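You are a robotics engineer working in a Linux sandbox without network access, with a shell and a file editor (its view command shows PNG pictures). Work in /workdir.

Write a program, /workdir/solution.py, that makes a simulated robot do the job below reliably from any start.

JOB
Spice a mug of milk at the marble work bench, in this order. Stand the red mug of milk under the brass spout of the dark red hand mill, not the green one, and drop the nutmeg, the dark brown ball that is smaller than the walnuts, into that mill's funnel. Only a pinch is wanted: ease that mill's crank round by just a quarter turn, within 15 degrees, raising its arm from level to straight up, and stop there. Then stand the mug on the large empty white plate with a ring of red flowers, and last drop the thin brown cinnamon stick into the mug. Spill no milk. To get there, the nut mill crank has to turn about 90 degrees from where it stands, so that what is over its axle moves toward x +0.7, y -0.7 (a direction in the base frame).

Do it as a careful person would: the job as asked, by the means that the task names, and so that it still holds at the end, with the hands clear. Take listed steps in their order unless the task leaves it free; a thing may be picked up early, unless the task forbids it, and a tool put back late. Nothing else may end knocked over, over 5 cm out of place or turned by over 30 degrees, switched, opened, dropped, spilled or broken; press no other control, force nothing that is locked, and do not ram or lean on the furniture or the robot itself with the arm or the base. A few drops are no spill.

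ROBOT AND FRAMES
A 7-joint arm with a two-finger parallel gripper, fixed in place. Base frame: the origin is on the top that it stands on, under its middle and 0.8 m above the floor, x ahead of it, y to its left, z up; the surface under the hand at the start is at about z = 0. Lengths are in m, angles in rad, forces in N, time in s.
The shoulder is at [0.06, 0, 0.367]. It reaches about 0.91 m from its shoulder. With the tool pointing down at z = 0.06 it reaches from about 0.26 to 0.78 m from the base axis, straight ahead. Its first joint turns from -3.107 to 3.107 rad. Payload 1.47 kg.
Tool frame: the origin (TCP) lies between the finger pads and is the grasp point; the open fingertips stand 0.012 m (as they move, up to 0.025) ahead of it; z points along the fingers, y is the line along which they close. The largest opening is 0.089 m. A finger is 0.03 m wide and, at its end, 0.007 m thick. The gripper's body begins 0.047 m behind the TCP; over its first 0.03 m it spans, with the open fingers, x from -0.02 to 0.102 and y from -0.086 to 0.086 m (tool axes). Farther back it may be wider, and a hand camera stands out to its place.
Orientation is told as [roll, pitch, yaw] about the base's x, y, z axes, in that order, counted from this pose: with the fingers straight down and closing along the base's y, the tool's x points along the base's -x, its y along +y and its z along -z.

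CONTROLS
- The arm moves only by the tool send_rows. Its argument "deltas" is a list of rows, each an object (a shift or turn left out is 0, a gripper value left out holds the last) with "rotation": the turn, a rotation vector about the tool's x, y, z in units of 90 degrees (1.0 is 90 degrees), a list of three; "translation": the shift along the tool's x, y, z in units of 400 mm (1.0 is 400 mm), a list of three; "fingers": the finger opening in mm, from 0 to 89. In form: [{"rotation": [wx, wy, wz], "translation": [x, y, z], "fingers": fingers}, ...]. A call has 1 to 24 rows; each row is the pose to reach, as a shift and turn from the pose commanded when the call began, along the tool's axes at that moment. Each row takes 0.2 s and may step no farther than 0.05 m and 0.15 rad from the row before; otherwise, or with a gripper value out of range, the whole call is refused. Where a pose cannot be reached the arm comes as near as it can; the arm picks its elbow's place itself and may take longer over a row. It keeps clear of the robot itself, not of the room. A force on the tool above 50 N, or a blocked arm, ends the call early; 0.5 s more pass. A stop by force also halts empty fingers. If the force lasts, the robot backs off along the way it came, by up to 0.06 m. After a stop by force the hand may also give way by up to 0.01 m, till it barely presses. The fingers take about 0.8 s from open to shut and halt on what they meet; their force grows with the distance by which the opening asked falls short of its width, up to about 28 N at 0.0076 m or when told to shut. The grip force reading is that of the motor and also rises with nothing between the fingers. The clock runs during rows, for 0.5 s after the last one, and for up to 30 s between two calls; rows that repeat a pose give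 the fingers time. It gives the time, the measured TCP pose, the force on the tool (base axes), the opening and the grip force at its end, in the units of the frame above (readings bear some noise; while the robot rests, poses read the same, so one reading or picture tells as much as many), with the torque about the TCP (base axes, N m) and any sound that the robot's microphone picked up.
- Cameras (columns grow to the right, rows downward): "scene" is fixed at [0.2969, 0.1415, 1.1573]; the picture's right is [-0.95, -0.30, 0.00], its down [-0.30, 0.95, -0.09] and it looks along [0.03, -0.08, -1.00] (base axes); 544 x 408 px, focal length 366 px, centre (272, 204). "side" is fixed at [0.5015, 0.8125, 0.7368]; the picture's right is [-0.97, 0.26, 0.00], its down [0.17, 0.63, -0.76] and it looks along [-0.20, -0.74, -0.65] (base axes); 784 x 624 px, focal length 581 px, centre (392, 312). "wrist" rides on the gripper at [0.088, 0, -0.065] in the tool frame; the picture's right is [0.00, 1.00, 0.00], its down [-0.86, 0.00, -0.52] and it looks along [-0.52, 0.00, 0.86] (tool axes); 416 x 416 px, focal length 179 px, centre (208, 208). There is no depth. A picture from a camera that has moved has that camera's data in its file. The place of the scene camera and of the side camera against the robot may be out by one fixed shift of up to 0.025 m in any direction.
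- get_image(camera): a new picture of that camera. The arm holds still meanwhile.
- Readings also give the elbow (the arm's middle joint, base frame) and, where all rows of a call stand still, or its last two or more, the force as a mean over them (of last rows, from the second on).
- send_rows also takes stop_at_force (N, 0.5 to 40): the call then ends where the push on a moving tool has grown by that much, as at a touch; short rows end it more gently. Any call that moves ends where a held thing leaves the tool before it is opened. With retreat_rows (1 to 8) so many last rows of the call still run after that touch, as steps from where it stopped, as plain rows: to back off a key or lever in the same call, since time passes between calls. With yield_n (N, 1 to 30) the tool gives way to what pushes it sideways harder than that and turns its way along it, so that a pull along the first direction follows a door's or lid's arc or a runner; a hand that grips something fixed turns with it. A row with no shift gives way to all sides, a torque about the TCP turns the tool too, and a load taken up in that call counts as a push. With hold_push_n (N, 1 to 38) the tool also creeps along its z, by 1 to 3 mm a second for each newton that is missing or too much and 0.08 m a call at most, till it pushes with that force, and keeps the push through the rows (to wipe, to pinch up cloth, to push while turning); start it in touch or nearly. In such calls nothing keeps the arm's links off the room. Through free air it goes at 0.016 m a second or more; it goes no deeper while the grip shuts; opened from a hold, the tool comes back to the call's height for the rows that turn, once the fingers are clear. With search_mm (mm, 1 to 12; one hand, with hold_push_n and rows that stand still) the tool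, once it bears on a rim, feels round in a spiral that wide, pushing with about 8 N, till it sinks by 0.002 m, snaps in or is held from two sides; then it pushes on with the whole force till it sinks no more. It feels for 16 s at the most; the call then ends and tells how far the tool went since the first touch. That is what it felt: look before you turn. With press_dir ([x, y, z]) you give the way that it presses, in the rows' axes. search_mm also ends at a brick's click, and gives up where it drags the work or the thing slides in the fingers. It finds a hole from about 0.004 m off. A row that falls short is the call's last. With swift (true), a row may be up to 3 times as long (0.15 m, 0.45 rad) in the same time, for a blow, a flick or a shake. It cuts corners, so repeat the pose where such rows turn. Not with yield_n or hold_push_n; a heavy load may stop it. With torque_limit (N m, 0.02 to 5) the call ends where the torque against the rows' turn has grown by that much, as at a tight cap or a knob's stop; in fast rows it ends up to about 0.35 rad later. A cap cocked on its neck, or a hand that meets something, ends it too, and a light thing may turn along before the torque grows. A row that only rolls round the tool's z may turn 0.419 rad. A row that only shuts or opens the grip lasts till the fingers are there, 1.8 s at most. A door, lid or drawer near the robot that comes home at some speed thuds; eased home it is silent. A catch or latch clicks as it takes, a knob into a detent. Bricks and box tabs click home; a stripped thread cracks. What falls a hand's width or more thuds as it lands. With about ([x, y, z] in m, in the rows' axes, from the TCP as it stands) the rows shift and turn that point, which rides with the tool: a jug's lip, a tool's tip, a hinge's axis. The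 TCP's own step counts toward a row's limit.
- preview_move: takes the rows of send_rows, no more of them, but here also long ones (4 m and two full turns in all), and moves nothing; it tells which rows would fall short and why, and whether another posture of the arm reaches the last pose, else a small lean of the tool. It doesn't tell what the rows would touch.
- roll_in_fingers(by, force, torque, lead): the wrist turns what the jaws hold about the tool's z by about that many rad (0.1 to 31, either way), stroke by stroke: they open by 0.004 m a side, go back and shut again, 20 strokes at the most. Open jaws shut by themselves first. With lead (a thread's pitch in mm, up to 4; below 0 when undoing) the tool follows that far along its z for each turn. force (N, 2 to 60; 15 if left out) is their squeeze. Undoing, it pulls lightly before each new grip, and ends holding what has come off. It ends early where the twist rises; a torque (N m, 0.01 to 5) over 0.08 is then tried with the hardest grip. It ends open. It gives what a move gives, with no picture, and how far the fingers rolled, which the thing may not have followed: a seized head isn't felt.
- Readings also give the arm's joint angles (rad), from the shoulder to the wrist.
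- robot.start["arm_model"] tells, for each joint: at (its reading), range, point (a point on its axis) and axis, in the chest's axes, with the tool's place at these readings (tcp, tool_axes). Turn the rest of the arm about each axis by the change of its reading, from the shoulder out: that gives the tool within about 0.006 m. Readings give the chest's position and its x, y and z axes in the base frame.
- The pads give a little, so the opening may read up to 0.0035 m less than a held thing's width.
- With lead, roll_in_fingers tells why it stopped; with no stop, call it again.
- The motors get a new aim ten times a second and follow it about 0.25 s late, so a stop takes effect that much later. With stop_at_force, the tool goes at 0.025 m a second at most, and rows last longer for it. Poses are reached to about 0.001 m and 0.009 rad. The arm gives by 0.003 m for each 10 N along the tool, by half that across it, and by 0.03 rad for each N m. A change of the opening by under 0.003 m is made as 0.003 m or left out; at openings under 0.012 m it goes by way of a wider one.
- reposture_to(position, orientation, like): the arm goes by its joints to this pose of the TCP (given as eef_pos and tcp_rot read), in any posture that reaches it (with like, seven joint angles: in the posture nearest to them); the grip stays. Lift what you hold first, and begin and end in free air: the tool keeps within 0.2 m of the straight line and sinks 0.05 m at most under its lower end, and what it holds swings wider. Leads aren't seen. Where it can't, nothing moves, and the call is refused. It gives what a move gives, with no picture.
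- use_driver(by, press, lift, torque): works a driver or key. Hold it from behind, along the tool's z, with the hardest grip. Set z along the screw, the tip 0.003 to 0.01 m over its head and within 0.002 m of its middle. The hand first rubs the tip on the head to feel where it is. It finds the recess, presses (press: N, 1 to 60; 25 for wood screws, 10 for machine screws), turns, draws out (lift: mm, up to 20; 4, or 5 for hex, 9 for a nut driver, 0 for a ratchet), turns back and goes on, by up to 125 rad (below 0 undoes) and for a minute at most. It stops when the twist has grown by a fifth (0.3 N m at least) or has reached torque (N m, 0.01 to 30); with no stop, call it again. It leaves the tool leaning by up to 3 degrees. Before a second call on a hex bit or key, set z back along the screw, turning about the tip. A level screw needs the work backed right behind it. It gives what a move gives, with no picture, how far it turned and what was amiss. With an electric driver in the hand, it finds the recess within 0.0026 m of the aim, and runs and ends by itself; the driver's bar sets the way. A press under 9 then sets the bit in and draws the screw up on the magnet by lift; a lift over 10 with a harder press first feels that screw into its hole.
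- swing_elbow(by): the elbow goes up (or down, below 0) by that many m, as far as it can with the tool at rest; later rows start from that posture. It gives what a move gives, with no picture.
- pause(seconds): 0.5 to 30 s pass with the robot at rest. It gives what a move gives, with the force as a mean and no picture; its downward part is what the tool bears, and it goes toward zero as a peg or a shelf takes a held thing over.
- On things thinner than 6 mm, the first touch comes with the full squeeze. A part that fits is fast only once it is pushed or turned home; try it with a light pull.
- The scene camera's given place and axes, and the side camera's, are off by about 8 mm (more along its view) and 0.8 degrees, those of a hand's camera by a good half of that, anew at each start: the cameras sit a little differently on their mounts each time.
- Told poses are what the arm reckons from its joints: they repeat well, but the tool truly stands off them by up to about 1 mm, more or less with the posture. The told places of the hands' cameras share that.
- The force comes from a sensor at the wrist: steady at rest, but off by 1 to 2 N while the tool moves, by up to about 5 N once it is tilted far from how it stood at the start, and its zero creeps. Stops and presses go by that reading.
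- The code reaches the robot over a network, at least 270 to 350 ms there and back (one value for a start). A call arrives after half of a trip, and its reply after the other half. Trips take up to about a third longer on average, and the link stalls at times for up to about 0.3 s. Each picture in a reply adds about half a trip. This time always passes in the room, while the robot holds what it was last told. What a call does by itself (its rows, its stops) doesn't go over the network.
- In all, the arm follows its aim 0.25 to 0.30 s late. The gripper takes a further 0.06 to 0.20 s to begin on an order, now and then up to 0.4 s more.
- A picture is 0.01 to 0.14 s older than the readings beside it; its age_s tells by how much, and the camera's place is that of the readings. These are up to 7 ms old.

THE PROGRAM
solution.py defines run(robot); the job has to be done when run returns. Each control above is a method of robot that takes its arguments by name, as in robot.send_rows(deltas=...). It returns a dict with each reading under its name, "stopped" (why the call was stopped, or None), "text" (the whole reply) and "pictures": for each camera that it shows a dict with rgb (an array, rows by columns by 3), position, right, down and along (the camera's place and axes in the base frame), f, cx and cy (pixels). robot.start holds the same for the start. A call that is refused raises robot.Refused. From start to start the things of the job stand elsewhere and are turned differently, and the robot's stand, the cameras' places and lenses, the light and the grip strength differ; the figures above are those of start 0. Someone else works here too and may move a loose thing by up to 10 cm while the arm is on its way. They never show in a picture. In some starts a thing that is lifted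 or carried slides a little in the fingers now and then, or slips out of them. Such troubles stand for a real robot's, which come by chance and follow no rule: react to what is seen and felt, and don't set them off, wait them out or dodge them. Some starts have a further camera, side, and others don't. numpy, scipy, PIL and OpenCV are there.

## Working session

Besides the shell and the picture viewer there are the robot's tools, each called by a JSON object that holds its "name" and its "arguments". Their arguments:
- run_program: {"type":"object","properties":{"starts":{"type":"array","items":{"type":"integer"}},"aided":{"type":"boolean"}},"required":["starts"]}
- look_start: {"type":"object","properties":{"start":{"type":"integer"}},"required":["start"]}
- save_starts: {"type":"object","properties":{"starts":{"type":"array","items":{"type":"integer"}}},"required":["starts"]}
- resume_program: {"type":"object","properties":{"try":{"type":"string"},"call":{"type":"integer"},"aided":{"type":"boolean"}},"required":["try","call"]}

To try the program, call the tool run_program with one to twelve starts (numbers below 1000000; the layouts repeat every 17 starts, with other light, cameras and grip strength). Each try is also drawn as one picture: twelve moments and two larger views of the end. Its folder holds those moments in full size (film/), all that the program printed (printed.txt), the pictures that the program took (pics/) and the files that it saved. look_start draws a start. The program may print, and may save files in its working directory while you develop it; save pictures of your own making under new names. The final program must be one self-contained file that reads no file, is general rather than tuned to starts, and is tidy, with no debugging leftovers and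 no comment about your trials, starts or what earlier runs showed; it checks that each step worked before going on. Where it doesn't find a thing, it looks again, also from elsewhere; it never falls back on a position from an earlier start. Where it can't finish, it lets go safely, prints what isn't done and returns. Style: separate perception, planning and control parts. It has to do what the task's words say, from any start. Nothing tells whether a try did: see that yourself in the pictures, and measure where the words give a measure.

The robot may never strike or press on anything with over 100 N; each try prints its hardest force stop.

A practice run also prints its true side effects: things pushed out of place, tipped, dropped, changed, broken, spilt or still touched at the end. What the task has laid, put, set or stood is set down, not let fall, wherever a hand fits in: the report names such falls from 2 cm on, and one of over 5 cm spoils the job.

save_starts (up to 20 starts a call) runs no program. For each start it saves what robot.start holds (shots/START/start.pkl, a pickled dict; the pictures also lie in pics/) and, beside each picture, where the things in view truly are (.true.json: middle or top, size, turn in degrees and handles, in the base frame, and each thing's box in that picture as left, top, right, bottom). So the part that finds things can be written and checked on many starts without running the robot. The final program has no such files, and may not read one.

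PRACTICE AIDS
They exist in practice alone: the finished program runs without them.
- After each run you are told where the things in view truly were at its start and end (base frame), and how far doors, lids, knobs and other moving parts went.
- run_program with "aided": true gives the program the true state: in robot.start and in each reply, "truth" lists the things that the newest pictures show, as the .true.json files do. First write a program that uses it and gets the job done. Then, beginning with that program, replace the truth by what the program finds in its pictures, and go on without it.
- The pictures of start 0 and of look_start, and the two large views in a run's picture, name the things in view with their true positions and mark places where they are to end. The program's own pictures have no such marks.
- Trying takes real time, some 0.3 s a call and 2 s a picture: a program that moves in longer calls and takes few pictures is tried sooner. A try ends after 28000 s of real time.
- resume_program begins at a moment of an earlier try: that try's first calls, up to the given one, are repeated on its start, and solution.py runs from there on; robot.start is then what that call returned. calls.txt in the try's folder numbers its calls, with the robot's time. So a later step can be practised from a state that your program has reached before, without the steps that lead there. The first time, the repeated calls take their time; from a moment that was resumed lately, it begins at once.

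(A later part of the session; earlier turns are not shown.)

```bash
cd /workdir; cat src/00_head* src/10_arm* src/30_world* src/32_planner*
```

```text
"""Spice a mug of milk: mug under the red mill, nutmeg in, a quarter turn, mug onto the plate, cinnamon in.

The parts, in order: the arm's geometry, perception, planning, control, and the job's steps.
Lengths are in metres and angles in radians, in the robot's base frame.
"""

import itertools
from collections import namedtuple

import cv2
import numpy as np
from scipy import ndimage, optimize, sparse
from scipy.sparse import csgraph
from scipy.spatial.distance import cdist
from scipy.spatial.transform import Rotation, Slerp
# ---------------------------------------------------------------- the arm's geometry

DOWN = np.diag([-1.0, 1.0, -1.0])
UP = np.array([0.0, 0.0, 1.0])
OPEN = 0.0888
NO_LOAD = np.zeros((0, 4))


def turn(axis, angle):
    """Rotation matrices about a coordinate axis (0, 1, 2), for any array of angles."""
    angle = np.asarray(angle, float)
    i, j = (axis + 1) % 3, (axis + 2) % 3
    m = np.zeros(angle.shape + (3, 3))
    m[..., axis, axis] = 1
    m[..., i, i] = m[..., j, j] = np.cos(angle)
    m[..., j, i] = np.sin(angle)
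    m[..., i, j] = -m[..., j, i]
    return m


def heading(angle):
    angle = np.asarray(angle, float)
    return np.stack([np.cos(angle), np.sin(angle), 0 * angle], -1)


def wrap(angle):
    return (angle + np.pi) % (2 * np.pi) - np.pi


def tool_axes(yaw, lean=0.0, side=0.0):
    """Fingers down, leaning toward `yaw` (camera underneath for lean > 0) and then along their closing line."""
    return turn(2, yaw) @ turn(0, side) @ turn(1, -np.asarray(lean, float)) @ DOWN


def rotation_between(a, b):
    """Rotation vectors, in base axes, that take the axes a to the axes b."""
    m = b @ np.swapaxes(a, -1, -2)
    return Rotation.from_matrix(m.reshape(-1, 3, 3)).as_rotvec().reshape(m.shape[:-1])


def tip_reach(opening):
    """How far the fingertips stand ahead of the TCP; they swing forward as they close."""
    return -0.0305 + np.sqrt(0.0555 ** 2 - (0.0357 - (OPEN - opening) / 2) ** 2)


def beads(a, b, radius, count):
    return [[*p, radius] for p in np.linspace(a, b, count)]


def hand_spheres(opening):
    """Spheres (x, y, z, radius in the tool frame) round the body, camera and linkage, and round the fingers."""
    half, tip = opening / 2, tip_reach(opening)
    body = beads([0, 0, -0.165], [0, 0, -0.135], 0.042, 2)
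    body += beads([0, -0.018, -0.112], [0, 0.018, -0.112], 0.037, 2)
    body += beads([0, -0.026, -0.086], [0, 0.026, -0.086], 0.030, 3)
    body += beads([0, -0.035, -0.064], [0, 0.035, -0.064], 0.021, 4)
    body += beads([-0.042, 0, -0.128], [-0.042, 0, -0.102], 0.022, 2)
    body += beads([0.040, 0, -0.125], [0.078, 0, -0.092], 0.011, 4) + [[0.096, 0, -0.078, 0.024]]
    fingers = []
    for s in (-1, 1):
        knuckle = np.array([0, s * (half + 0.030), tip - 0.066])
        body += beads([0, s * 0.050, -0.080], knuckle, 0.013, 3)
        body += beads(knuckle, [0, s * (half + 0.011), tip - 0.048], 0.013, 3)[1:]
        for x in (-0.0105, 0, 0.0105):
            fingers += beads([x, s * (half + 0.004), tip - 0.004], [x, s * (half + 0.006), tip - 0.036], 0.005, 4)
    return np.array(body), np.array(fingers)


LINK_SPHERES = [np.array(s) for s in (
    beads([0, 0, -0.10], [0, -0.005, 0], 0.054, 3),
    beads([0, 0.080, 0], [0, 0.080, 0.11], 0.050, 3) + beads([0, 0.020, 0.13], [0, 0, 0.18], 0.050, 2),
    beads([0, 0, -0.08], [0.0525, 0.010, 0], 0.052, 3),
    beads([0, -0.070, 0], [-0.065, -0.065, 0.04], 0.048, 3) + beads([-0.0776, -0.02, 0.08], [-0.0776, 0, 0.16], 0.048, 3),
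    beads([0, 0, -0.155], [0, -0.035, -0.125], 0.040, 2) + beads([0, -0.070, -0.095], [0, -0.075, 0], 0.038, 4),
    beads([0, -0.010, 0], [-0.076, 0, 0.005], 0.046, 3) + [[-0.076, 0, -0.02, 0.044], [-0.076, 0, 0.045, 0.044]],
)]
JOINT_AXES = (2, 1, 2, 1, 2, 1, 2)


class Kinematics:
    """Forward and inverse kinematics for whole arrays of postures, built from the robot's own arm model."""

    def __init__(self, start):
        model = start["arm_model"]
        self.low, self.high = np.array(model["range"]).T
        points = np.array([*model["point"], model["tcp"]]) + start["chest position"]
        axes, before, self.offsets = np.eye(3), np.zeros(3), []
        for i, point in enumerate(points):
            self.offsets.append(axes.T @ (point - before))
            before = point
            if i < 7:
                axes = axes @ turn(JOINT_AXES[i], model["at"][i])
        self.mount = axes.T @ np.array(model["tool_axes"]).T
        self.mount = Rotation.from_matrix(self.mount).as_matrix()
        self.shoulder = points[0]

    def frames(self, q):
        """Origins and axes of the seven joints and, last, of the tool."""
        axes, origin, out = np.eye(3), np.zeros(q.shape[:-1] + (3,)), []
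        for i in range(7):
            origin = origin + axes @ self.offsets[i]
            axes = axes @ turn(JOINT_AXES[i], q[..., i])
            out.append((origin, axes))
        return out + [(origin + axes @ self.offsets[7], axes @ self.mount)]

    def pose(self, q):
        return self.frames(np.asarray(q, float))[-1]

    def solve(self, q, position, axes, rounds=6, drift=0.0):
        """Damped least squares from the postures q; the spare freedom raises the elbow and shuns the limits."""
        q = np.array(q, float)
        for n in range(rounds + 1):
            frames = self.frames(q)
            tcp, now = frames[-1]
            error = np.concatenate([position - tcp, 0.3 * rotation_between(now, axes)], -1)
            if n == rounds:
                return q, np.linalg.norm(error, axis=-1) < 5e-4
            spin = np.stack([frames[i][1][..., JOINT_AXES[i]] for i in range(7)], -2)
            origin = np.stack([frames[i][0] for i in range(7)], -2)
            rows = np.concatenate([np.cross(spin, tcp[..., None, :] - origin), 0.3 * spin], -1)
            wish = np.zeros_like(q)
            if drift and n < rounds - 3:
                wish[..., :3] = 4 * np.cross(spin[..., :3, :], frames[3][0][..., None, :] - self.shoulder)[..., 2]
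                wish += 6 * (np.maximum(self.low + 0.5 - q, 0) - np.maximum(q - self.high + 0.5, 0))
                wish = drift * np.clip(wish, -1, 1)
            error = error - np.einsum("...ji,...j->...i", rows, wish)
            damping = 1e-5 + 0.02 * np.sum(error ** 2, -1)[..., None, None]
            square = np.swapaxes(rows, -1, -2) @ rows + damping * np.eye(6)
            step = (rows @ np.linalg.solve(square, error[..., None]))[..., 0] + wish
            step /= np.maximum(1, np.abs(step).max(-1, keepdims=True) / 0.5)
            q = np.clip(q + step, self.low + 0.03, self.high - 0.03)

    def spheres(self, q, hand):
        """The arm's links and then the hand, each as an array of (x, y, z, radius) in the base frame."""
        frames = self.frames(np.asarray(q, float))
        return [placed(s, *f) for s, f in zip(LINK_SPHERES + [hand], frames[:6] + frames[7:])]


def placed(spheres, origin, axes):
    centres = spheres[..., :3] @ np.swapaxes(axes, -1, -2) + origin[..., None, :]
    return np.concatenate([centres, np.broadcast_to(spheres[..., 3:], centres.shape[:-1] + (1,))], -1)


STAND_LOW, STAND_HIGH = np.array([-0.141, -0.137, 0.066]), np.array([0.141, 0.226, 0.101])
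POLE, POLE_RADIUS, PEDESTAL_RADIUS = np.array([-0.093, 0.176, 0.0]), 0.034, 0.11
# ---------------------------------------------------------------- planning: what has to be kept clear of

FAR = 9.0
# Boxes in the mill's frame: the wall, the shelf above it, and the row of tall things on both sides of the mill.
WALL_SIDE = [((-FAR, -FAR, -FAR), (-0.14, FAR, FAR)), ((-FAR, -FAR, 0.61), (0.05, FAR, FAR)),
             ((-FAR, -FAR, -FAR), (0.07, -0.14, 0.40)), ((-FAR, -FAR, -FAR), (0.12, -0.12, 0.12)),
             ((-FAR, 0.22, -FAR), (0.06, FAR, 0.295)), ((-FAR, 0.245, -FAR), (0.12, FAR, 0.18)),
             ((-FAR, 0.33, -FAR), (0.12, FAR, 0.32)), ((-FAR, 0.52, -FAR), (0.30, FAR, 0.35))]
MILL_RODS = [((0, 0, 0), (0, 0, 0.19), 0.022), ((0, -0.03, AXLE_HEIGHT), (0, 0.03, AXLE_HEIGHT), 0.038),
             ((0, 0, AXLE_HEIGHT), (0, 0.085, AXLE_HEIGHT), 0.014), ((0.03, 0, 0.172), (0.098, 0, 0.146), 0.014),
             ((0.098, 0, 0.146), (0.103, 0, 0.134), 0.014)]
# Round things, as rods in the plane of (distance from the axis, height).
FUNNEL_SHAPE = [((0.026, 0.222), (0.049, FUNNEL_RIM), 0.002), ((0, FUNNEL_FLOOR), (0.028, FUNNEL_FLOOR), 0.002)]
MUG_SHAPE = [((0.033, 0), (0.038, 0.073), 0.002), ((0, 0.02), (0.015, 0.02), 0.02)]
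PLATE_SHAPE = [((0, 0.004), (0.06, 0.004), 0.005), ((0.06, 0.006), (0.092, 0.019), 0.004)]
HANDLE_CURVE = [(0.04, 0.062), (0.058, 0.061), (0.066, 0.046), (0.060, 0.026), (0.04, 0.018)]
FOOTPRINT = {"mug": 0.07, "plate": 0.115, NUTMEG: 0.035, CINNAMON: 0.05}


def rods_distance(points, rods):
    out = np.inf
    for a, b, radius in rods:
        offset, along = points - a, np.subtract(b, a)
        offset -= np.clip(offset @ along / (along @ along), 0, 1)[:, None] * along
        out = np.minimum(out, np.sqrt(np.einsum("ij,ij->i", offset, offset)) - radius)
    return out


def round_distance(points, foot, shape):
    offset = points - foot
    return rods_distance(np.column_stack([np.hypot(offset[:, 0], offset[:, 1]), offset[:, 2]]), shape)


class World:
    """The robot's stand, the wall side, the mill, the measured clutter and the loose things of the job."""

    LEVEL = 0.005

    def __init__(self):
        self.mill, self.crank, self.things = None, 0.0, {}
        self.grid = self.relief = self.field = None

    def set_relief(self, grid, relief):
        x, y = grid.local[..., 0], grid.local[..., 1]
        self.grid, self.field = grid, None
        self.relief = np.where((x < 0.17) & (y > -0.11) & (y < 0.09) | (x < 0.14) & (np.abs(y - 0.1) < 0.11), 0, relief)

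    def place(self, name, thing):
        """Note where a loose thing is; from then on it no longer counts as clutter there."""
        self.things[name] = thing
        own = self.grid.near(thing.position, FOOTPRINT[name])
        if name == "mug" and thing.yaw is not None:
            own |= self.grid.near(thing.position + 0.06 * heading(thing.yaw), 0.035)
        if self.relief[own].any():
            self.relief[own], self.field = 0, None

    def distance(self, points, skip=()):
        """The distance of points from the nearest obstacle (0.1 at most), leaving out the named ones."""
        shape, points = points.shape[:-1], points.reshape(-1, 3)
        out = np.minimum(np.hypot(*(points - POLE)[:, :2].T) - POLE_RADIUS, 0.1)
        if "bench" not in skip:
            out = np.minimum(out, points[:, 2])
        if self.mill is None:
            return np.minimum(out, np.inf if "clutter" in skip else points[:, 2] - 0.40).reshape(shape)
        local = self.mill.to_local(points)

        def lower(where, distances):
            if where.any():
                out[where] = np.minimum(out[where], distances(points[where], local[where]))

        lower(points[:, 2] < 0.21, lambda p, _: box_distance(p, STAND_LOW, STAND_HIGH))
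        lower(points[:, 2] < STAND_LOW[2], lambda p, _: np.hypot(p[:, 0], p[:, 1]) - PEDESTAL_RADIUS)
        lower((points[:, 2] < 0.32) & ("clutter" not in skip), lambda p, _: self._clutter(p))
        for low, high in WALL_SIDE:
            lower(local[:, 0] < high[0] + 0.1, lambda _, p: box_distance(p, np.array(low), np.array(high)))
        lower((np.abs(local) < 0.24 + 0.15 * UP).all(1), lambda _, p: self._mill(p, skip))
        for name, thing in self.things.items():
            lower((np.abs(points - thing.position) < 0.19).all(1), lambda p, _: self._loose(p, name, skip))
        return out.reshape(shape)

    def _mill(self, local, skip):
        knob = knob_centre(np.array(self.crank))
        crank = [((0, 0.09, AXLE_HEIGHT), (knob[0], 0.09, knob[2]), 0.006), (knob - [0, 0.03, 0], knob + [0, 0.025, 0], 0.012)]
        return np.min([rods_distance(local, MILL_RODS + ([] if "crank" in skip else crank)),
                       round_distance(local, np.zeros(3), FUNNEL_SHAPE),
                       box_distance(local, np.array([-0.075, -0.057, -FAR]), np.array([0.039, 0.057, 0.011]))], 0)

    def _loose(self, points, name, skip):
        position, yaw = self.things[name]
        if name == "plate":
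            return np.inf if name in skip else round_distance(points, position, PLATE_SHAPE)
        if name == "mug":
            out = np.inf if name in skip else round_distance(points, position, MUG_SHAPE)
            if "handle" in skip:
                return out
            if yaw is None:
                return np.minimum(out, round_distance(points, position, [((0.055, 0.03), (0.055, 0.055), 0.012)]))
            curve = [position + r * heading(yaw) + z * UP for r, z in HANDLE_CURVE]
            return np.minimum(out, rods_distance(points, [(a, b, 0.007) for a, b in zip(curve, curve[1:])]))
        half = (name.length - name.width) / 2 * heading(yaw)
        return np.inf if name in skip else rods_distance(points, [(position - half, position + half, name.width / 2)])

    def _clutter(self, points):
        if self.relief is None:
            return points[:, 2] - 0.2
        if self.field is None:
            heights = self.LEVEL * np.arange(56, dtype=np.float32)[:, None, None]
            squares = np.full((len(heights),) + self.grid.shape, 0.01, np.float32)
            for top in np.arange(0.01, self.relief.max() + 0.009, 0.01, dtype=np.float32):
                flat = cv2.distanceTransform(np.uint8(self.relief < top - 0.009), cv2.DIST_L2, 5) * self.grid.cell
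                np.minimum(squares, np.minimum(flat, 1) ** 2 + np.maximum(heights - top, 0) ** 2, out=squares)
            self.field = np.sqrt(squares) - 0.001
        cells = np.column_stack([points[:, 2] / self.LEVEL, self.grid.index(points)])
        inside = np.clip(np.round(cells).astype(int), 0, np.array(self.field.shape) - 1)
        beyond = np.linalg.norm((cells - inside)[:, 1:], axis=1) * self.grid.cell
        return np.maximum(self.field[tuple(inside.T)], np.where(beyond > 0.01, beyond, -1))
# ---------------------------------------------------------------- planning: postures and ways

Leg = namedtuple("Leg", "positions axes hand skip")
Plan = namedtuple("Plan", "cost choice legs postures")
JOINT_WEIGHTS = np.array([1.0, 1.0, 0.8, 0.8, 0.6, 0.6, 0.4])


def hand_shape(opening, load=NO_LOAD):
    """The hand's spheres with their safety margins, and those of what it holds."""
    body, fingers = hand_spheres(opening)
    return np.vstack([body + [0, 0, 0, 0.005], fingers + [0, 0, 0, 0.002], load])


def choices(*values):
    return np.array(list(itertools.product(*values)), float)


def make_leg(positions, axes, hand, skip=()):
    """A stretch of poses for each of many choices: positions (choices, poses, 3) and axes to match."""
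    axes = axes[:, None] if axes.ndim == 3 else axes
    hand = np.broadcast_to(hand, (len(positions),) + hand.shape[-2:])[:, None]
    return Leg(positions, np.broadcast_to(axes, positions.shape + (3,)), hand, ("bench",) + tuple(skip))


def between(a, b, count):
    return a[:, None] + (b - a)[:, None] * np.linspace(0, 1, count)[:, None]


class Planner:
    """Finds which of many candidate movements the arm can make with room to spare, and free ways between postures."""

    def __init__(self, kinematics, world):
        self.kinematics, self.world, self.random = kinematics, world, np.random.default_rng(0)
        self.low, self.high = kinematics.low + 0.12, np.minimum(kinematics.high - 0.12, [9, 9, 9, 2.85, 9, 9, 9])

    def gap(self, spheres, skip=()):
        return (self.world.distance(spheres[..., :3], skip) - spheres[..., 3]).min(-1)

    def arm_gap(self, q, hand):
        """The room between the arm's links and the world, and between the arm and itself."""
        links = self.kinematics.spheres(q, hand[..., hand.reshape(-1, *hand.shape[-2:])[0, :, 3] > 0.0125, :])
        out = self.gap(np.concatenate(links[1:6], -2)) - 0.01
        for inner, outer in ((links[:2], links[4:]), (links[2:4], links[6:])):
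            a, b = np.concatenate(inner, -2)[..., :, None, :], np.concatenate(outer, -2)[..., None, :, :]
            apart = np.sqrt(sum((a[..., i] - b[..., i]) ** 2 for i in range(3))) - a[..., 3] - b[..., 3]
            out = np.minimum(out, apart.min((-1, -2)) - 0.004)
        return out

    def search(self, now, script, candidates, costs, starts=None, enough=8, rounds=8):
        """Plans for the candidates that can be followed, cheapest first.

        `script` turns candidates into legs. The first pose is reached in a posture of the planner's choice
        (or in the one from `starts`), and the rest as the robot's rows would move on from there.
        """
        order, plans = np.argsort(costs), []
        for chunk in [order[i:i + 200] for i in range(0, min(len(order), 3000), 200)]:
            legs = script(candidates[chunk])
            room = np.min([self.gap(placed(l.hand, l.positions, l.axes), l.skip).min(1) for l in legs], 0)
            extra = costs[chunk] + 60 * np.maximum(0.02 - room, 0)
            free = np.flatnonzero(room > 0)
            free = free[np.argsort(extra[free])]
            for some in [free[i:i + 60] for i in range(0, len(free), 60)]:
                if starts is None:
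                    some, q = self._first_postures(now, some, legs[0])
                else:
                    q = starts[chunk[some]]
                for k, cost, postures in self._followed(q, some, legs):
                    cost += extra[k] + (np.linalg.norm((postures[0] - now) * JOINT_WEIGHTS) if starts is None else 0)
                    own = [Leg(l.positions[k], l.axes[k], l.hand[k], l.skip) for l in legs]
                    plans.append(Plan(cost, candidates[chunk[k]], own, postures))
                rounds -= 1
                if len(plans) >= enough or not rounds:
                    return sorted(plans, key=lambda plan: plan.cost)
        return sorted(plans, key=lambda plan: plan.cost)

    def _first_postures(self, now, some, leg):
        seeds = max(8, 240 // len(some))
        position, axes = leg.positions[some, :1], leg.axes[some, :1]
        offset = position - self.kinematics.shoulder
        q = self.random.uniform([-0.7, -0.4, -0.8, 1.0, -2.6, -0.6, -2.8], [0.7, 0.9, 0.8, 2.6, 2.6, 2.8, 2.8], (len(some), seeds, 7))
        q[..., 0] = wrap(q[..., 0] + np.arctan2(offset[..., 1], offset[..., 0]))
        q[:, 0], q[:, 1, 1:], q[:, 2, 1:6] = now, now[1:], [0.2, 0.0, 1.8, 0.0, 1.6]
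        q, reached = self.kinematics.solve(q, position, axes, 22, 0.06)
        rounded = np.column_stack([np.repeat(some, seeds), np.round(q.reshape(-1, 7) / 0.5)])[reached.ravel()]
        distinct = np.unique(rounded, axis=0, return_index=True)[1]
        return rounded[distinct, 0].astype(int), q[reached][distinct]

    def _followed(self, q, some, legs):
        """(candidate, cost, postures) for those of the postures q from which the legs can be followed."""
        path, cost = q[:, None], np.zeros(len(q))
        low, high = np.minimum(self.low, self.kinematics.low + 0.06), self.high + 0.04
        room = np.full(len(q), np.inf)
        for leg in legs:
            if not len(some):
                return []
            fine, first = np.ones(len(some), bool), path.shape[1]
            for k in range(leg.positions.shape[1]):
                q, reached = self.kinematics.solve(path[:, -1], leg.positions[some, k], leg.axes[some, k], 3)
                fine &= reached & (np.abs(q - path[:, -1]).max(1) < 0.45) & ((q > low) & (q < high)).all(1)
                path = np.concatenate([path, q[:, None]], 1)
            path, some, room = path[fine], some[fine], room[fine]
            if len(some):
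                room = np.minimum(room, self.arm_gap(path[:, first:], leg.hand[some]).min(1))
            path, some, room = path[room > 0], some[room > 0], room[room > 0]
        if not len(some):
            return []
        squeeze = np.maximum(self.low + 0.3 - path, 0) + np.maximum(path - self.high + 0.3, 0)
        elbow = self.kinematics.frames(path)[3][0][..., 2].min(1)
        steps = np.abs(np.diff(path, axis=1)).max(2)
        cost = (8 * squeeze.max(1).sum(1) + 40 * np.maximum(0.035 - room, 0) + 8 * np.maximum(0.5 - elbow, 0)
                + 0.2 * steps.sum(1) + 8 * np.maximum(steps.max(1) - 0.2, 0))
        return zip(some, cost, path[:, 1:])

    def room(self, q, hand):
        return np.minimum(self.arm_gap(q, hand) + 0.015, self.gap(placed(hand, *self.kinematics.pose(q))))

    def route(self, start, goal, hand):
        """Postures to pass on a free way, straight in the joints from each to the next; None if there is none."""
        ends = np.array([start, goal])
        tight = np.minimum(self.room(ends, hand) - 0.003, 0.03)

        def free(a, b):
            q = np.linspace(a, b, 2 + int(np.abs(a - b).max() / 0.04))
            wanted = (tight + 0.05 * np.abs(q[:, None] - ends).max(2)).min(1)
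            return (self.room(q, hand) > np.minimum(wanted, 0.03)).all()

        if free(start, goal):
            return [goal]
        position, axes = self.kinematics.pose(ends)
        shifts = np.array([[h * UP - back * axes[i][:, 2] for i in (0, 1)] for h in (0.04, 0.1, 0.18, 0.28) for back in (0, 0.06)])
        raised, reached = self.kinematics.solve(np.broadcast_to(ends, (len(shifts), 2, 7)), position + shifts, axes, 10)
        for count, spread in ((150, 0.35), (400, 0.8)):
            anchors = np.vstack([ends, raised[reached]])
            a, b = anchors[self.random.integers(len(anchors), size=(2, count))]
            nodes = a + (b - a) * self.random.random((count, 1)) + self.random.normal(0, spread, (count, 7))
            nodes = np.clip(np.vstack([anchors[2:], nodes]), self.low, self.high)
            nodes = np.vstack([ends, nodes[self.room(nodes, hand) > 0.03]])
            way = self._lazy_search(nodes, free)
            if way:
                return way
        return None

    @staticmethod
    def _lazy_search(nodes, free):
        lengths = cdist(nodes * JOINT_WEIGHTS, nodes * JOINT_WEIGHTS)
        lengths, checked = lengths + 0.1 * lengths ** 2 + 0.3, set()
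        lengths[0, 1] = lengths[1, 0] = 0
        for _ in range(150):
            before = csgraph.dijkstra(sparse.csr_matrix(lengths), indices=1, return_predecessors=True)[1]
            way = [0]
            for _ in nodes:
                if before[way[-1]] >= 0:
                    way.append(before[way[-1]])
            if way[-1] != 1:
                return None
            for edge in zip(way, way[1:]):
                if edge not in checked and not free(*nodes[list(edge)]):
                    lengths[edge] = lengths[edge[::-1]] = 0
                    break
                checked.add(edge)
            else:
                return list(nodes[way[1:]])
        return None

    def pieces(self, start, goal):
        """A straight way in the joints, cut so that the tool goes nearly straight, and never dips, in each piece."""
        for count in range(1, 9):
            stops = np.linspace(start, goal, count + 1)
            way = self.kinematics.pose(np.linspace(stops[:-1], stops[1:], 12))[0]
            strays = max(rods_distance(w, [(w[0], w[-1] + 1e-6, 0)]).max() for w in np.swapaxes(way, 0, 1))
            if strays < 0.12 and (way[..., 2].min(0) > np.minimum(way[0, :, 2], way[-1, :, 2]) - 0.025).all():
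                break
        return stops[1:]
```

```bash
cd /workdir; cat src/34_moves* src/40_control*
```

```text
# ---------------------------------------------------------------- planning: the movements of the job

YAWS = np.arange(24) * np.pi / 12
MUG_LEANS, MUG_GRIP_HEIGHT, MUG_GRIP_BACK, MUG_ENTRY_LIFT = (0.78, -1.2, 0.66, -1.4), 0.056, 0.005, 0.014
CRANK_OPENING = 0.05
Held = namedtuple("Held", "kind centre axis")


def bearing(planner, points):
    offset = points - planner.kinematics.shoulder
    return np.arctan2(offset[..., 1], offset[..., 0])


def plan_look(planner, now, camera, target, distance, tilts=(0.15, 0.45), yaw=None, load=NO_LOAD):
    """Poses from which the hand camera (its place and direction in the tool frame) has a clear sight of a target."""
    place, along = camera
    sight = np.array(beads(place + 0.06 * along, place + (distance - 0.07) * along, 0.013, 10))
    hand = hand_shape(OPEN, load) + [0, 0, 0, 0.025]

    def script(c):
        axes = tool_axes(c[:, 0], c[:, 1] - np.arctan2(-along[0], along[2]))
        position = (target - axes @ (place + distance * along))[:, None]
        return [make_leg(position, axes, hand), make_leg(position, axes, sight, LOOSE + ("handle", "crank", "clutter"))]

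    candidates = choices(YAWS, tilts)
    costs = 0.8 * candidates[:, 1] + (0 if yaw is None else 2.5 * np.abs(wrap(candidates[:, 0] - yaw)))
    return planner.search(now, script, candidates, costs)


def survey_aims(planner, mill, now, rows=(0.24, 0.56)):
    """Spots that cover the bench in front of the mill, in one sweep round the robot that starts on the nearer side."""
    aims = mill.to_base([(u, w + 0.05 * (-1) ** i, 0) for i, u in enumerate(rows) for w in (-0.33, -0.11, 0.11, 0.33)])
    behind = bearing(planner, POLE)
    angles, offset = behind - (behind - bearing(planner, aims)) % (2 * np.pi), aims - planner.kinematics.shoulder
    reach = np.clip(np.hypot(offset[:, 0], offset[:, 1]), 0.27, 0.65)
    aims = (planner.kinematics.shoulder * [1, 1, 0] + reach[:, None] * heading(angles))[np.argsort(angles)]
    here = bearing(planner, planner.kinematics.pose(now)[0])
    return aims if here - angles.min() < angles.max() - here else aims[::-1]


def mug_grip(foot, yaw):
    return foot + MUG_GRIP_HEIGHT * UP - MUG_GRIP_BACK * heading(yaw)


def mug_load(lean, handle):
    """Spheres in the tool frame round the held mug; `handle` is its handle's direction, counted from the tool's yaw."""
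    rings = ((0.010, 0.026, 0.013), (0.036, 0.018, 0.024), (0.066, 0.029, 0.014))
    spheres = np.array([[*p, size] for z, radius, size in rings for p in hoop([0, 0, z], radius, 2, 10)]
                       + [[r, 0, z, 0.0135] for r, z in HANDLE_CURVE[1:4]])
    spheres[:, :3] = (spheres[:, :3] @ turn(2, handle).T - mug_grip(np.zeros(3), 0.0)) @ tool_axes(0.0, lean)
    return spheres


def mug_place_on(world, plate):
    """Where the mug is to stand: in the middle of the plate, or as near to it as leaves room round the mug."""
    places = np.vstack([hoop(plate.position + PLATE_FLOOR * UP, r) for r in (0, 0.006, 0.012, 0.018)])
    room = world.distance(places[:, None] + np.outer([0.04, 0.07], UP), LOOSE + ("handle", "bench", "clutter")).min(1)
    return places[np.argmax(np.minimum(room, MUG_RADIUS + 0.025) - 0.1 * np.linalg.norm(places - places[0], axis=1))]


def under_spout(world, foot):
    return np.linalg.norm((foot - world.mill.to_base(SPOUT))[..., :2], axis=-1) < 0.075


def mug_approach(foot, yaw, lean, skip):
    axes, grip = tool_axes(yaw, lean), mug_grip(foot, yaw)
    return make_leg(between(grip - 0.09 * axes[..., 2] + 0.004 * UP, grip, 4), axes, hand_shape(OPEN), skip)


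def plan_mug_grasp(planner, now, mug, goal, leans=MUG_LEANS):
    """Ways to take the mug by its sides from which it can be carried upright to the goal. Their choice is (yaw, lean)."""
    for lean in leans:
        candidates = choices(YAWS, [lean])
        clear = np.abs(np.cos(candidates[:, 0] - mug.yaw))
        candidates, clear = candidates[clear > 0.6], clear[clear > 0.6]
        grasps = planner.search(now, lambda c: [mug_approach(mug.position, c[:, 0], lean, ["mug"])], candidates,
                                4 * np.maximum(0.8 - clear, 0))[:40]
        carries = plan_mug_carry(planner, np.array([g.postures[-1] for g in grasps]), [g.cost for g in grasps],
                                 lean, [mug.yaw - g.choice[0] for g in grasps], mug.position[2], goal) if grasps else []
        if carries:
            return [grasps[i] for i in dict.fromkeys(int(c.choice[0]) for c in carries)]
    return []


def plan_mug_carry(planner, postures, costs, lean, handles, floor, goal):
    """Low, level ways for the held mug. Legs: out and up, across, down to the goal, and the empty hand's way back."""
    hands, skip = np.array([hand_shape(0.076, mug_load(lean, handle)) for handle in handles]), ("mug", "handle")
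    position, axes = planner.kinematics.pose(postures)
    yaws = np.arctan2(-axes[:, 0, 1], axes[:, 1, 1])
    slide_out = 0.09 * under_spout(planner.world, position)
    slide_in = 0.09 * under_spout(planner.world, goal)
    centre = planner.kinematics.shoulder * [1, 1, 0]

    def arrival(yaw, loaded):
        grip, axes = mug_grip(goal, yaw), tool_axes(yaw, lean)
        over = grip + MUG_ENTRY_LIFT * UP
        back = mug_approach(goal, yaw, lean, skip)
        return [make_leg(between(over - slide_in * heading(yaw), over, 4), axes, loaded, skip + ("plate",)),
                back._replace(positions=back.positions[:, ::-1])]

    ends = {}
    for plan in planner.search(postures[0], lambda c: arrival(c[:, 0], hands[0, :-3]), choices(YAWS), np.zeros(len(YAWS))):
        ends.setdefault(plan.choice[0], plan.cost - np.linalg.norm((plan.postures[0] - postures[0]) * JOINT_WEIGHTS))

    def script(c):
        i, (yaw, lift, bulge, laps) = c[:, 0].astype(int), c[:, 1:].T
        level, share = (MUG_GRIP_HEIGHT + max(floor, goal[2]) + lift)[:, None] * UP, np.linspace(0, 1, 22)
        raised = position[i] + np.maximum(floor + MUG_GRIP_HEIGHT + MUG_ENTRY_LIFT - position[i, 2:], 0) * UP
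        out = raised - slide_out[i, None] * heading(yaws[i])
        loaded = hands[i]
        down = arrival(yaw, loaded)
        a, b = out * [1, 1, 0] - centre, down[0].positions[:, 0] * [1, 1, 0] - centre
        first, last = np.arctan2(a[:, 1], a[:, 0]), np.arctan2(b[:, 1], b[:, 0])
        sweep = wrap(last - first) - 2 * np.pi * laps * np.sign(wrap(last - first))
        near, far = np.linalg.norm(a, axis=1, keepdims=True), np.linalg.norm(b, axis=1, keepdims=True)
        radius = near + (far - near) * share + bulge[:, None] * np.sqrt(np.sin(np.pi * share).clip(0) * np.sin(np.pi * share) ** 0.5)
        across = centre + level[:, None] + radius[..., None] * heading(first[:, None] + sweep[:, None] * share)
        swing = sweep + wrap(yaw - last) - wrap(yaws[i] - first)
        leave = np.concatenate([between(raised, out, 4), between(out, across[:, 0], 4)[:, 1:]], 1)
        lower = np.concatenate([between(across[:, -1], down[0].positions[:, 0], 4), down[0].positions[:, 1:]], 1)
        return [make_leg(leave, tool_axes(yaws[i], lean), loaded, skip + ("plate",)),
                make_leg(across, tool_axes(yaws[i, None] + swing[:, None] * share, lean), loaded, skip),
                make_leg(lower, tool_axes(yaw, lean), loaded, skip + ("plate",)), down[1]]

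    if not ends:
        return []
    laps = (0, 1) if np.abs(wrap(bearing(planner, goal) - bearing(planner, position))).max() > 2 else (0,)
    candidates = choices(range(len(postures)), ends, (0.036, 0.06, 0.1, 0.14), (0, 0.05, -0.05, 0.12), laps)
    i = candidates[:, 0].astype(int)
    twist = wrap(candidates[:, 1] - bearing(planner, goal)) - wrap(yaws - bearing(planner, position))[i]
    costs = (np.array(costs)[i] + [ends[yaw] for yaw in candidates[:, 1]] + 0.5 * np.abs(twist) + 20 * candidates[:, 2]
             + 5 * np.abs(candidates[:, 3]) + planner.random.uniform(0, 0.8, len(i)))
    return planner.search(postures[0], script, candidates, costs, postures[i], rounds=12)


def pick_opening(kind):
    return kind.width + 0.032


def pick_pose(kind, thing, axes):
    """The TCP's place at which the pads straddle a small thing with their lowest corner just above what it lies on."""
    reach, half = tip_reach(kind.width), pick_opening(kind) / 2 + 0.007
    corner = 0.015 * np.abs(axes[..., 2, 0]) + half * np.abs(axes[..., 2, 1])
    tips = thing.position[2] - kind.width / 2 + 0.0018 + corner
    beyond = (thing.position[2] - tips) / -axes[..., 2, 2]
    return thing.position + ((beyond - reach)[..., None]) * axes[..., 2]


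def plan_pick(planner, now, kind, thing):
    """Ways to pinch a small thing across its width. The leg runs from a pose with a good sight of it down to it."""
    def script(c):
        axes = tool_axes(thing.yaw + c[:, 0] + c[:, 1], c[:, 2], c[:, 3])
        grip = pick_pose(kind, thing, axes)
        way = between(grip - 0.10 * axes[..., 2], grip, 5)
        return [make_leg(way[:, :1], axes, hand_shape(OPEN)), make_leg(way, axes, hand_shape(pick_opening(kind)), [kind])]

    roundish = kind.length < 2 * kind.width
    askew = np.arange(-5, 7) * np.pi / 12 if roundish else (0, 0.2, -0.2, 0.4, -0.4, 0.55, -0.55)
    candidates = choices((0, np.pi), askew, (0, 0.15, -0.15, 0.3, -0.3, 0.45, -0.45), (0, 0.08, -0.08))
    costs = np.abs(candidates[:, 1:]) @ [1.2 if roundish else 4.0, 5.0, 12.0]
    return planner.search(now, script, candidates, costs)


def small_load(held):
    half = (held.kind.length - held.kind.width) / 2 * held.axis
    return np.array(beads(held.centre - half, held.centre + half, held.kind.width / 2 + 0.002, 7))


def plan_drop(planner, now, held, spot, steep):
    """Ways to lower the held thing to a spot in the mouth of a vessel, if `steep` with one end well down."""
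    def script(c):
        axes = tool_axes(c[:, 0], c[:, 1])
        position = spot - axes @ held.centre
        way = between(position + 0.075 * UP - 0.02 * axes[..., 2], position, 4)
        return [make_leg(way, axes, hand_shape(held.kind.width, small_load(held))),
                make_leg(way[:, ::-1], axes, hand_shape(held.kind.width + 0.016))]

    candidates = choices(YAWS, np.arange(-1.35, 1.1, 0.15) if steep else (0, 0.25, -0.25, 0.5, -0.5))
    slope = np.abs((tool_axes(*candidates.T) @ held.axis)[:, 2])
    usable = slope > 0.7 if steep else slope <= 1
    costs = 0.7 * np.abs(candidates[:, 1]) + (6 * np.abs(slope - 0.83) + 0.7 * (candidates[:, 1] > 0) if steep else 0)
    return planner.search(now, script, candidates[usable], costs[usable])


def plan_crank(planner, now, mill, start, end):
    """Ways to pinch the crank's knob and lead it along its circle. Legs: in, round, and out."""
    angles = np.linspace(start, end, 13)

    def script(c):
        side, skew, first, last = c.T[..., None]
        rise = angles + first + (last - first) * angles / (np.pi / 2)
        along = -np.stack([np.cos(rise) * np.cos(skew), np.sin(skew) + 0 * rise, np.sin(rise) * np.cos(skew)], -1)
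        closing = side[..., None] * np.stack([np.sin(rise), 0 * rise, -np.cos(rise)], -1)
        axes = mill.axes @ np.stack([np.cross(closing, along), closing, along], -1)
        way = mill.to_base(knob_centre(angles) + [0, 0.003, 0] - 0.008 * along)
        ends = [between(way[:, k] - 0.085 * axes[:, k, :, 2], way[:, k], 4) for k in (0, -1)]
        return [make_leg(ends[0], axes[:, 0], hand_shape(CRANK_OPENING), ["crank"]), make_leg(way, axes, hand_shape(0.022), ["crank"]),
                make_leg(ends[1][:, ::-1], axes[:, -1], hand_shape(CRANK_OPENING), ["crank"])]

    candidates = choices((1, -1), (0, 0.2, -0.1), (0.5, 0.3, 0.7, 0.9), (-0.13, -0.35, -0.55, 0.1))
    return planner.search(now, script, candidates, np.abs(candidates[:, 1:] - [0, 0.5, -0.13]) @ [4.0, 2.0, 2.0])
# ---------------------------------------------------------------- control

class Trouble(Exception):
    """A step did not go as planned; the job sorts itself out and tries it again."""


class Arm:
    """Sends the movements to the robot and keeps its latest readings."""

    def __init__(self, robot):
        self.robot = robot
        self._note(robot.start)

    def _note(self, reply):
        self.q, self.position = np.array(reply["joint angles"]), np.array(reply["eef_pos"])
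        self.axes = Rotation.from_euler("xyz", reply["tcp_rot"]).as_matrix() @ DOWN
        self.width, self.force = reply["width"], np.array(reply["ft_force"])
        return reply.get("stopped")

    def _call(self, control, **arguments):
        try:
            return self._note(getattr(self.robot, control)(**arguments))
        except self.robot.Refused as refusal:
            raise Trouble(f"the robot refused a move ({refusal})") from None

    def _rows(self, positions, axes, opening, **options):
        shifts = (positions - self.position) @ self.axes / 0.4
        turns = rotation_between(self.axes, axes) @ self.axes / (np.pi / 2)
        fingers = {} if opening is None else {"fingers": 1000 * opening}
        return self._call("send_rows", deltas=[{"translation": s.tolist(), "rotation": t.tolist(), **fingers}
                                               for s, t in zip(shifts, turns)], **options)

    def reposture(self, q, position, axes):
        stopped = self._call("reposture_to", position=position.tolist(), like=q.tolist(),
                             orientation=Rotation.from_matrix(axes @ DOWN).as_euler("xyz").tolist())
        if stopped or np.linalg.norm(position - self.position) > 0.01:
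            raise Trouble(f"the arm did not arrive ({stopped})")

    def follow(self, positions, axes=None, speed=0.2, spin=0.6, opening=None):
        """Go through poses (or places, without turning), easing in and out, at no more than the speeds given."""
        positions = np.vstack([self.position, positions])
        axes = np.broadcast_to(self.axes, (len(positions), 3, 3)) if axes is None else np.vstack([[self.axes], axes])
        seconds = np.maximum(np.linalg.norm(np.diff(positions, axis=0), axis=1) / speed,
                             np.linalg.norm(rotation_between(axes[:-1], axes[1:]), axis=1) / spin)
        clock = np.append(0, np.cumsum(seconds + 1e-4))
        turning = Slerp(clock, Rotation.from_matrix(axes))
        stops = np.linspace(0, clock[-1], 2 + int(clock[-1] / 3.1))
        for begin, end in zip(stops, stops[1:]):
            share = np.linspace(0, 1, 2 + int(1.5 * (end - begin) / 0.2))[1:]
            times = np.minimum(begin + (end - begin) * share ** 2 * (3 - 2 * share), clock[-1])
            way = np.column_stack([np.interp(times, clock, p) for p in positions.T])
            stopped = self._rows(way, turning(times).as_matrix(), opening)
            if stopped or np.linalg.norm(way[-1] - self.position) > 0.008:
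                raise Trouble(f"the arm did not get through ({stopped})")

    def feel(self, position, force, axes=None):
        """Creep straight to a place; True if something was touched on the way."""
        count = min(24, 1 + int(np.linalg.norm(position - self.position) / 0.005))
        axes = np.broadcast_to(self.axes if axes is None else axes, (count, 3, 3))
        stopped = self._rows(np.linspace(self.position, position, count + 1)[1:], axes, None, stop_at_force=force)
        if not stopped and np.linalg.norm(position - self.position) > 0.006:
            raise Trouble("the arm fell short")
        return bool(stopped)

    def grip(self, opening):
        self._rows(self.position[None], self.axes[None], opening)
        return self.width

    def picture(self, camera):
        return self.robot.get_image(camera=camera)["pictures"][camera]
```

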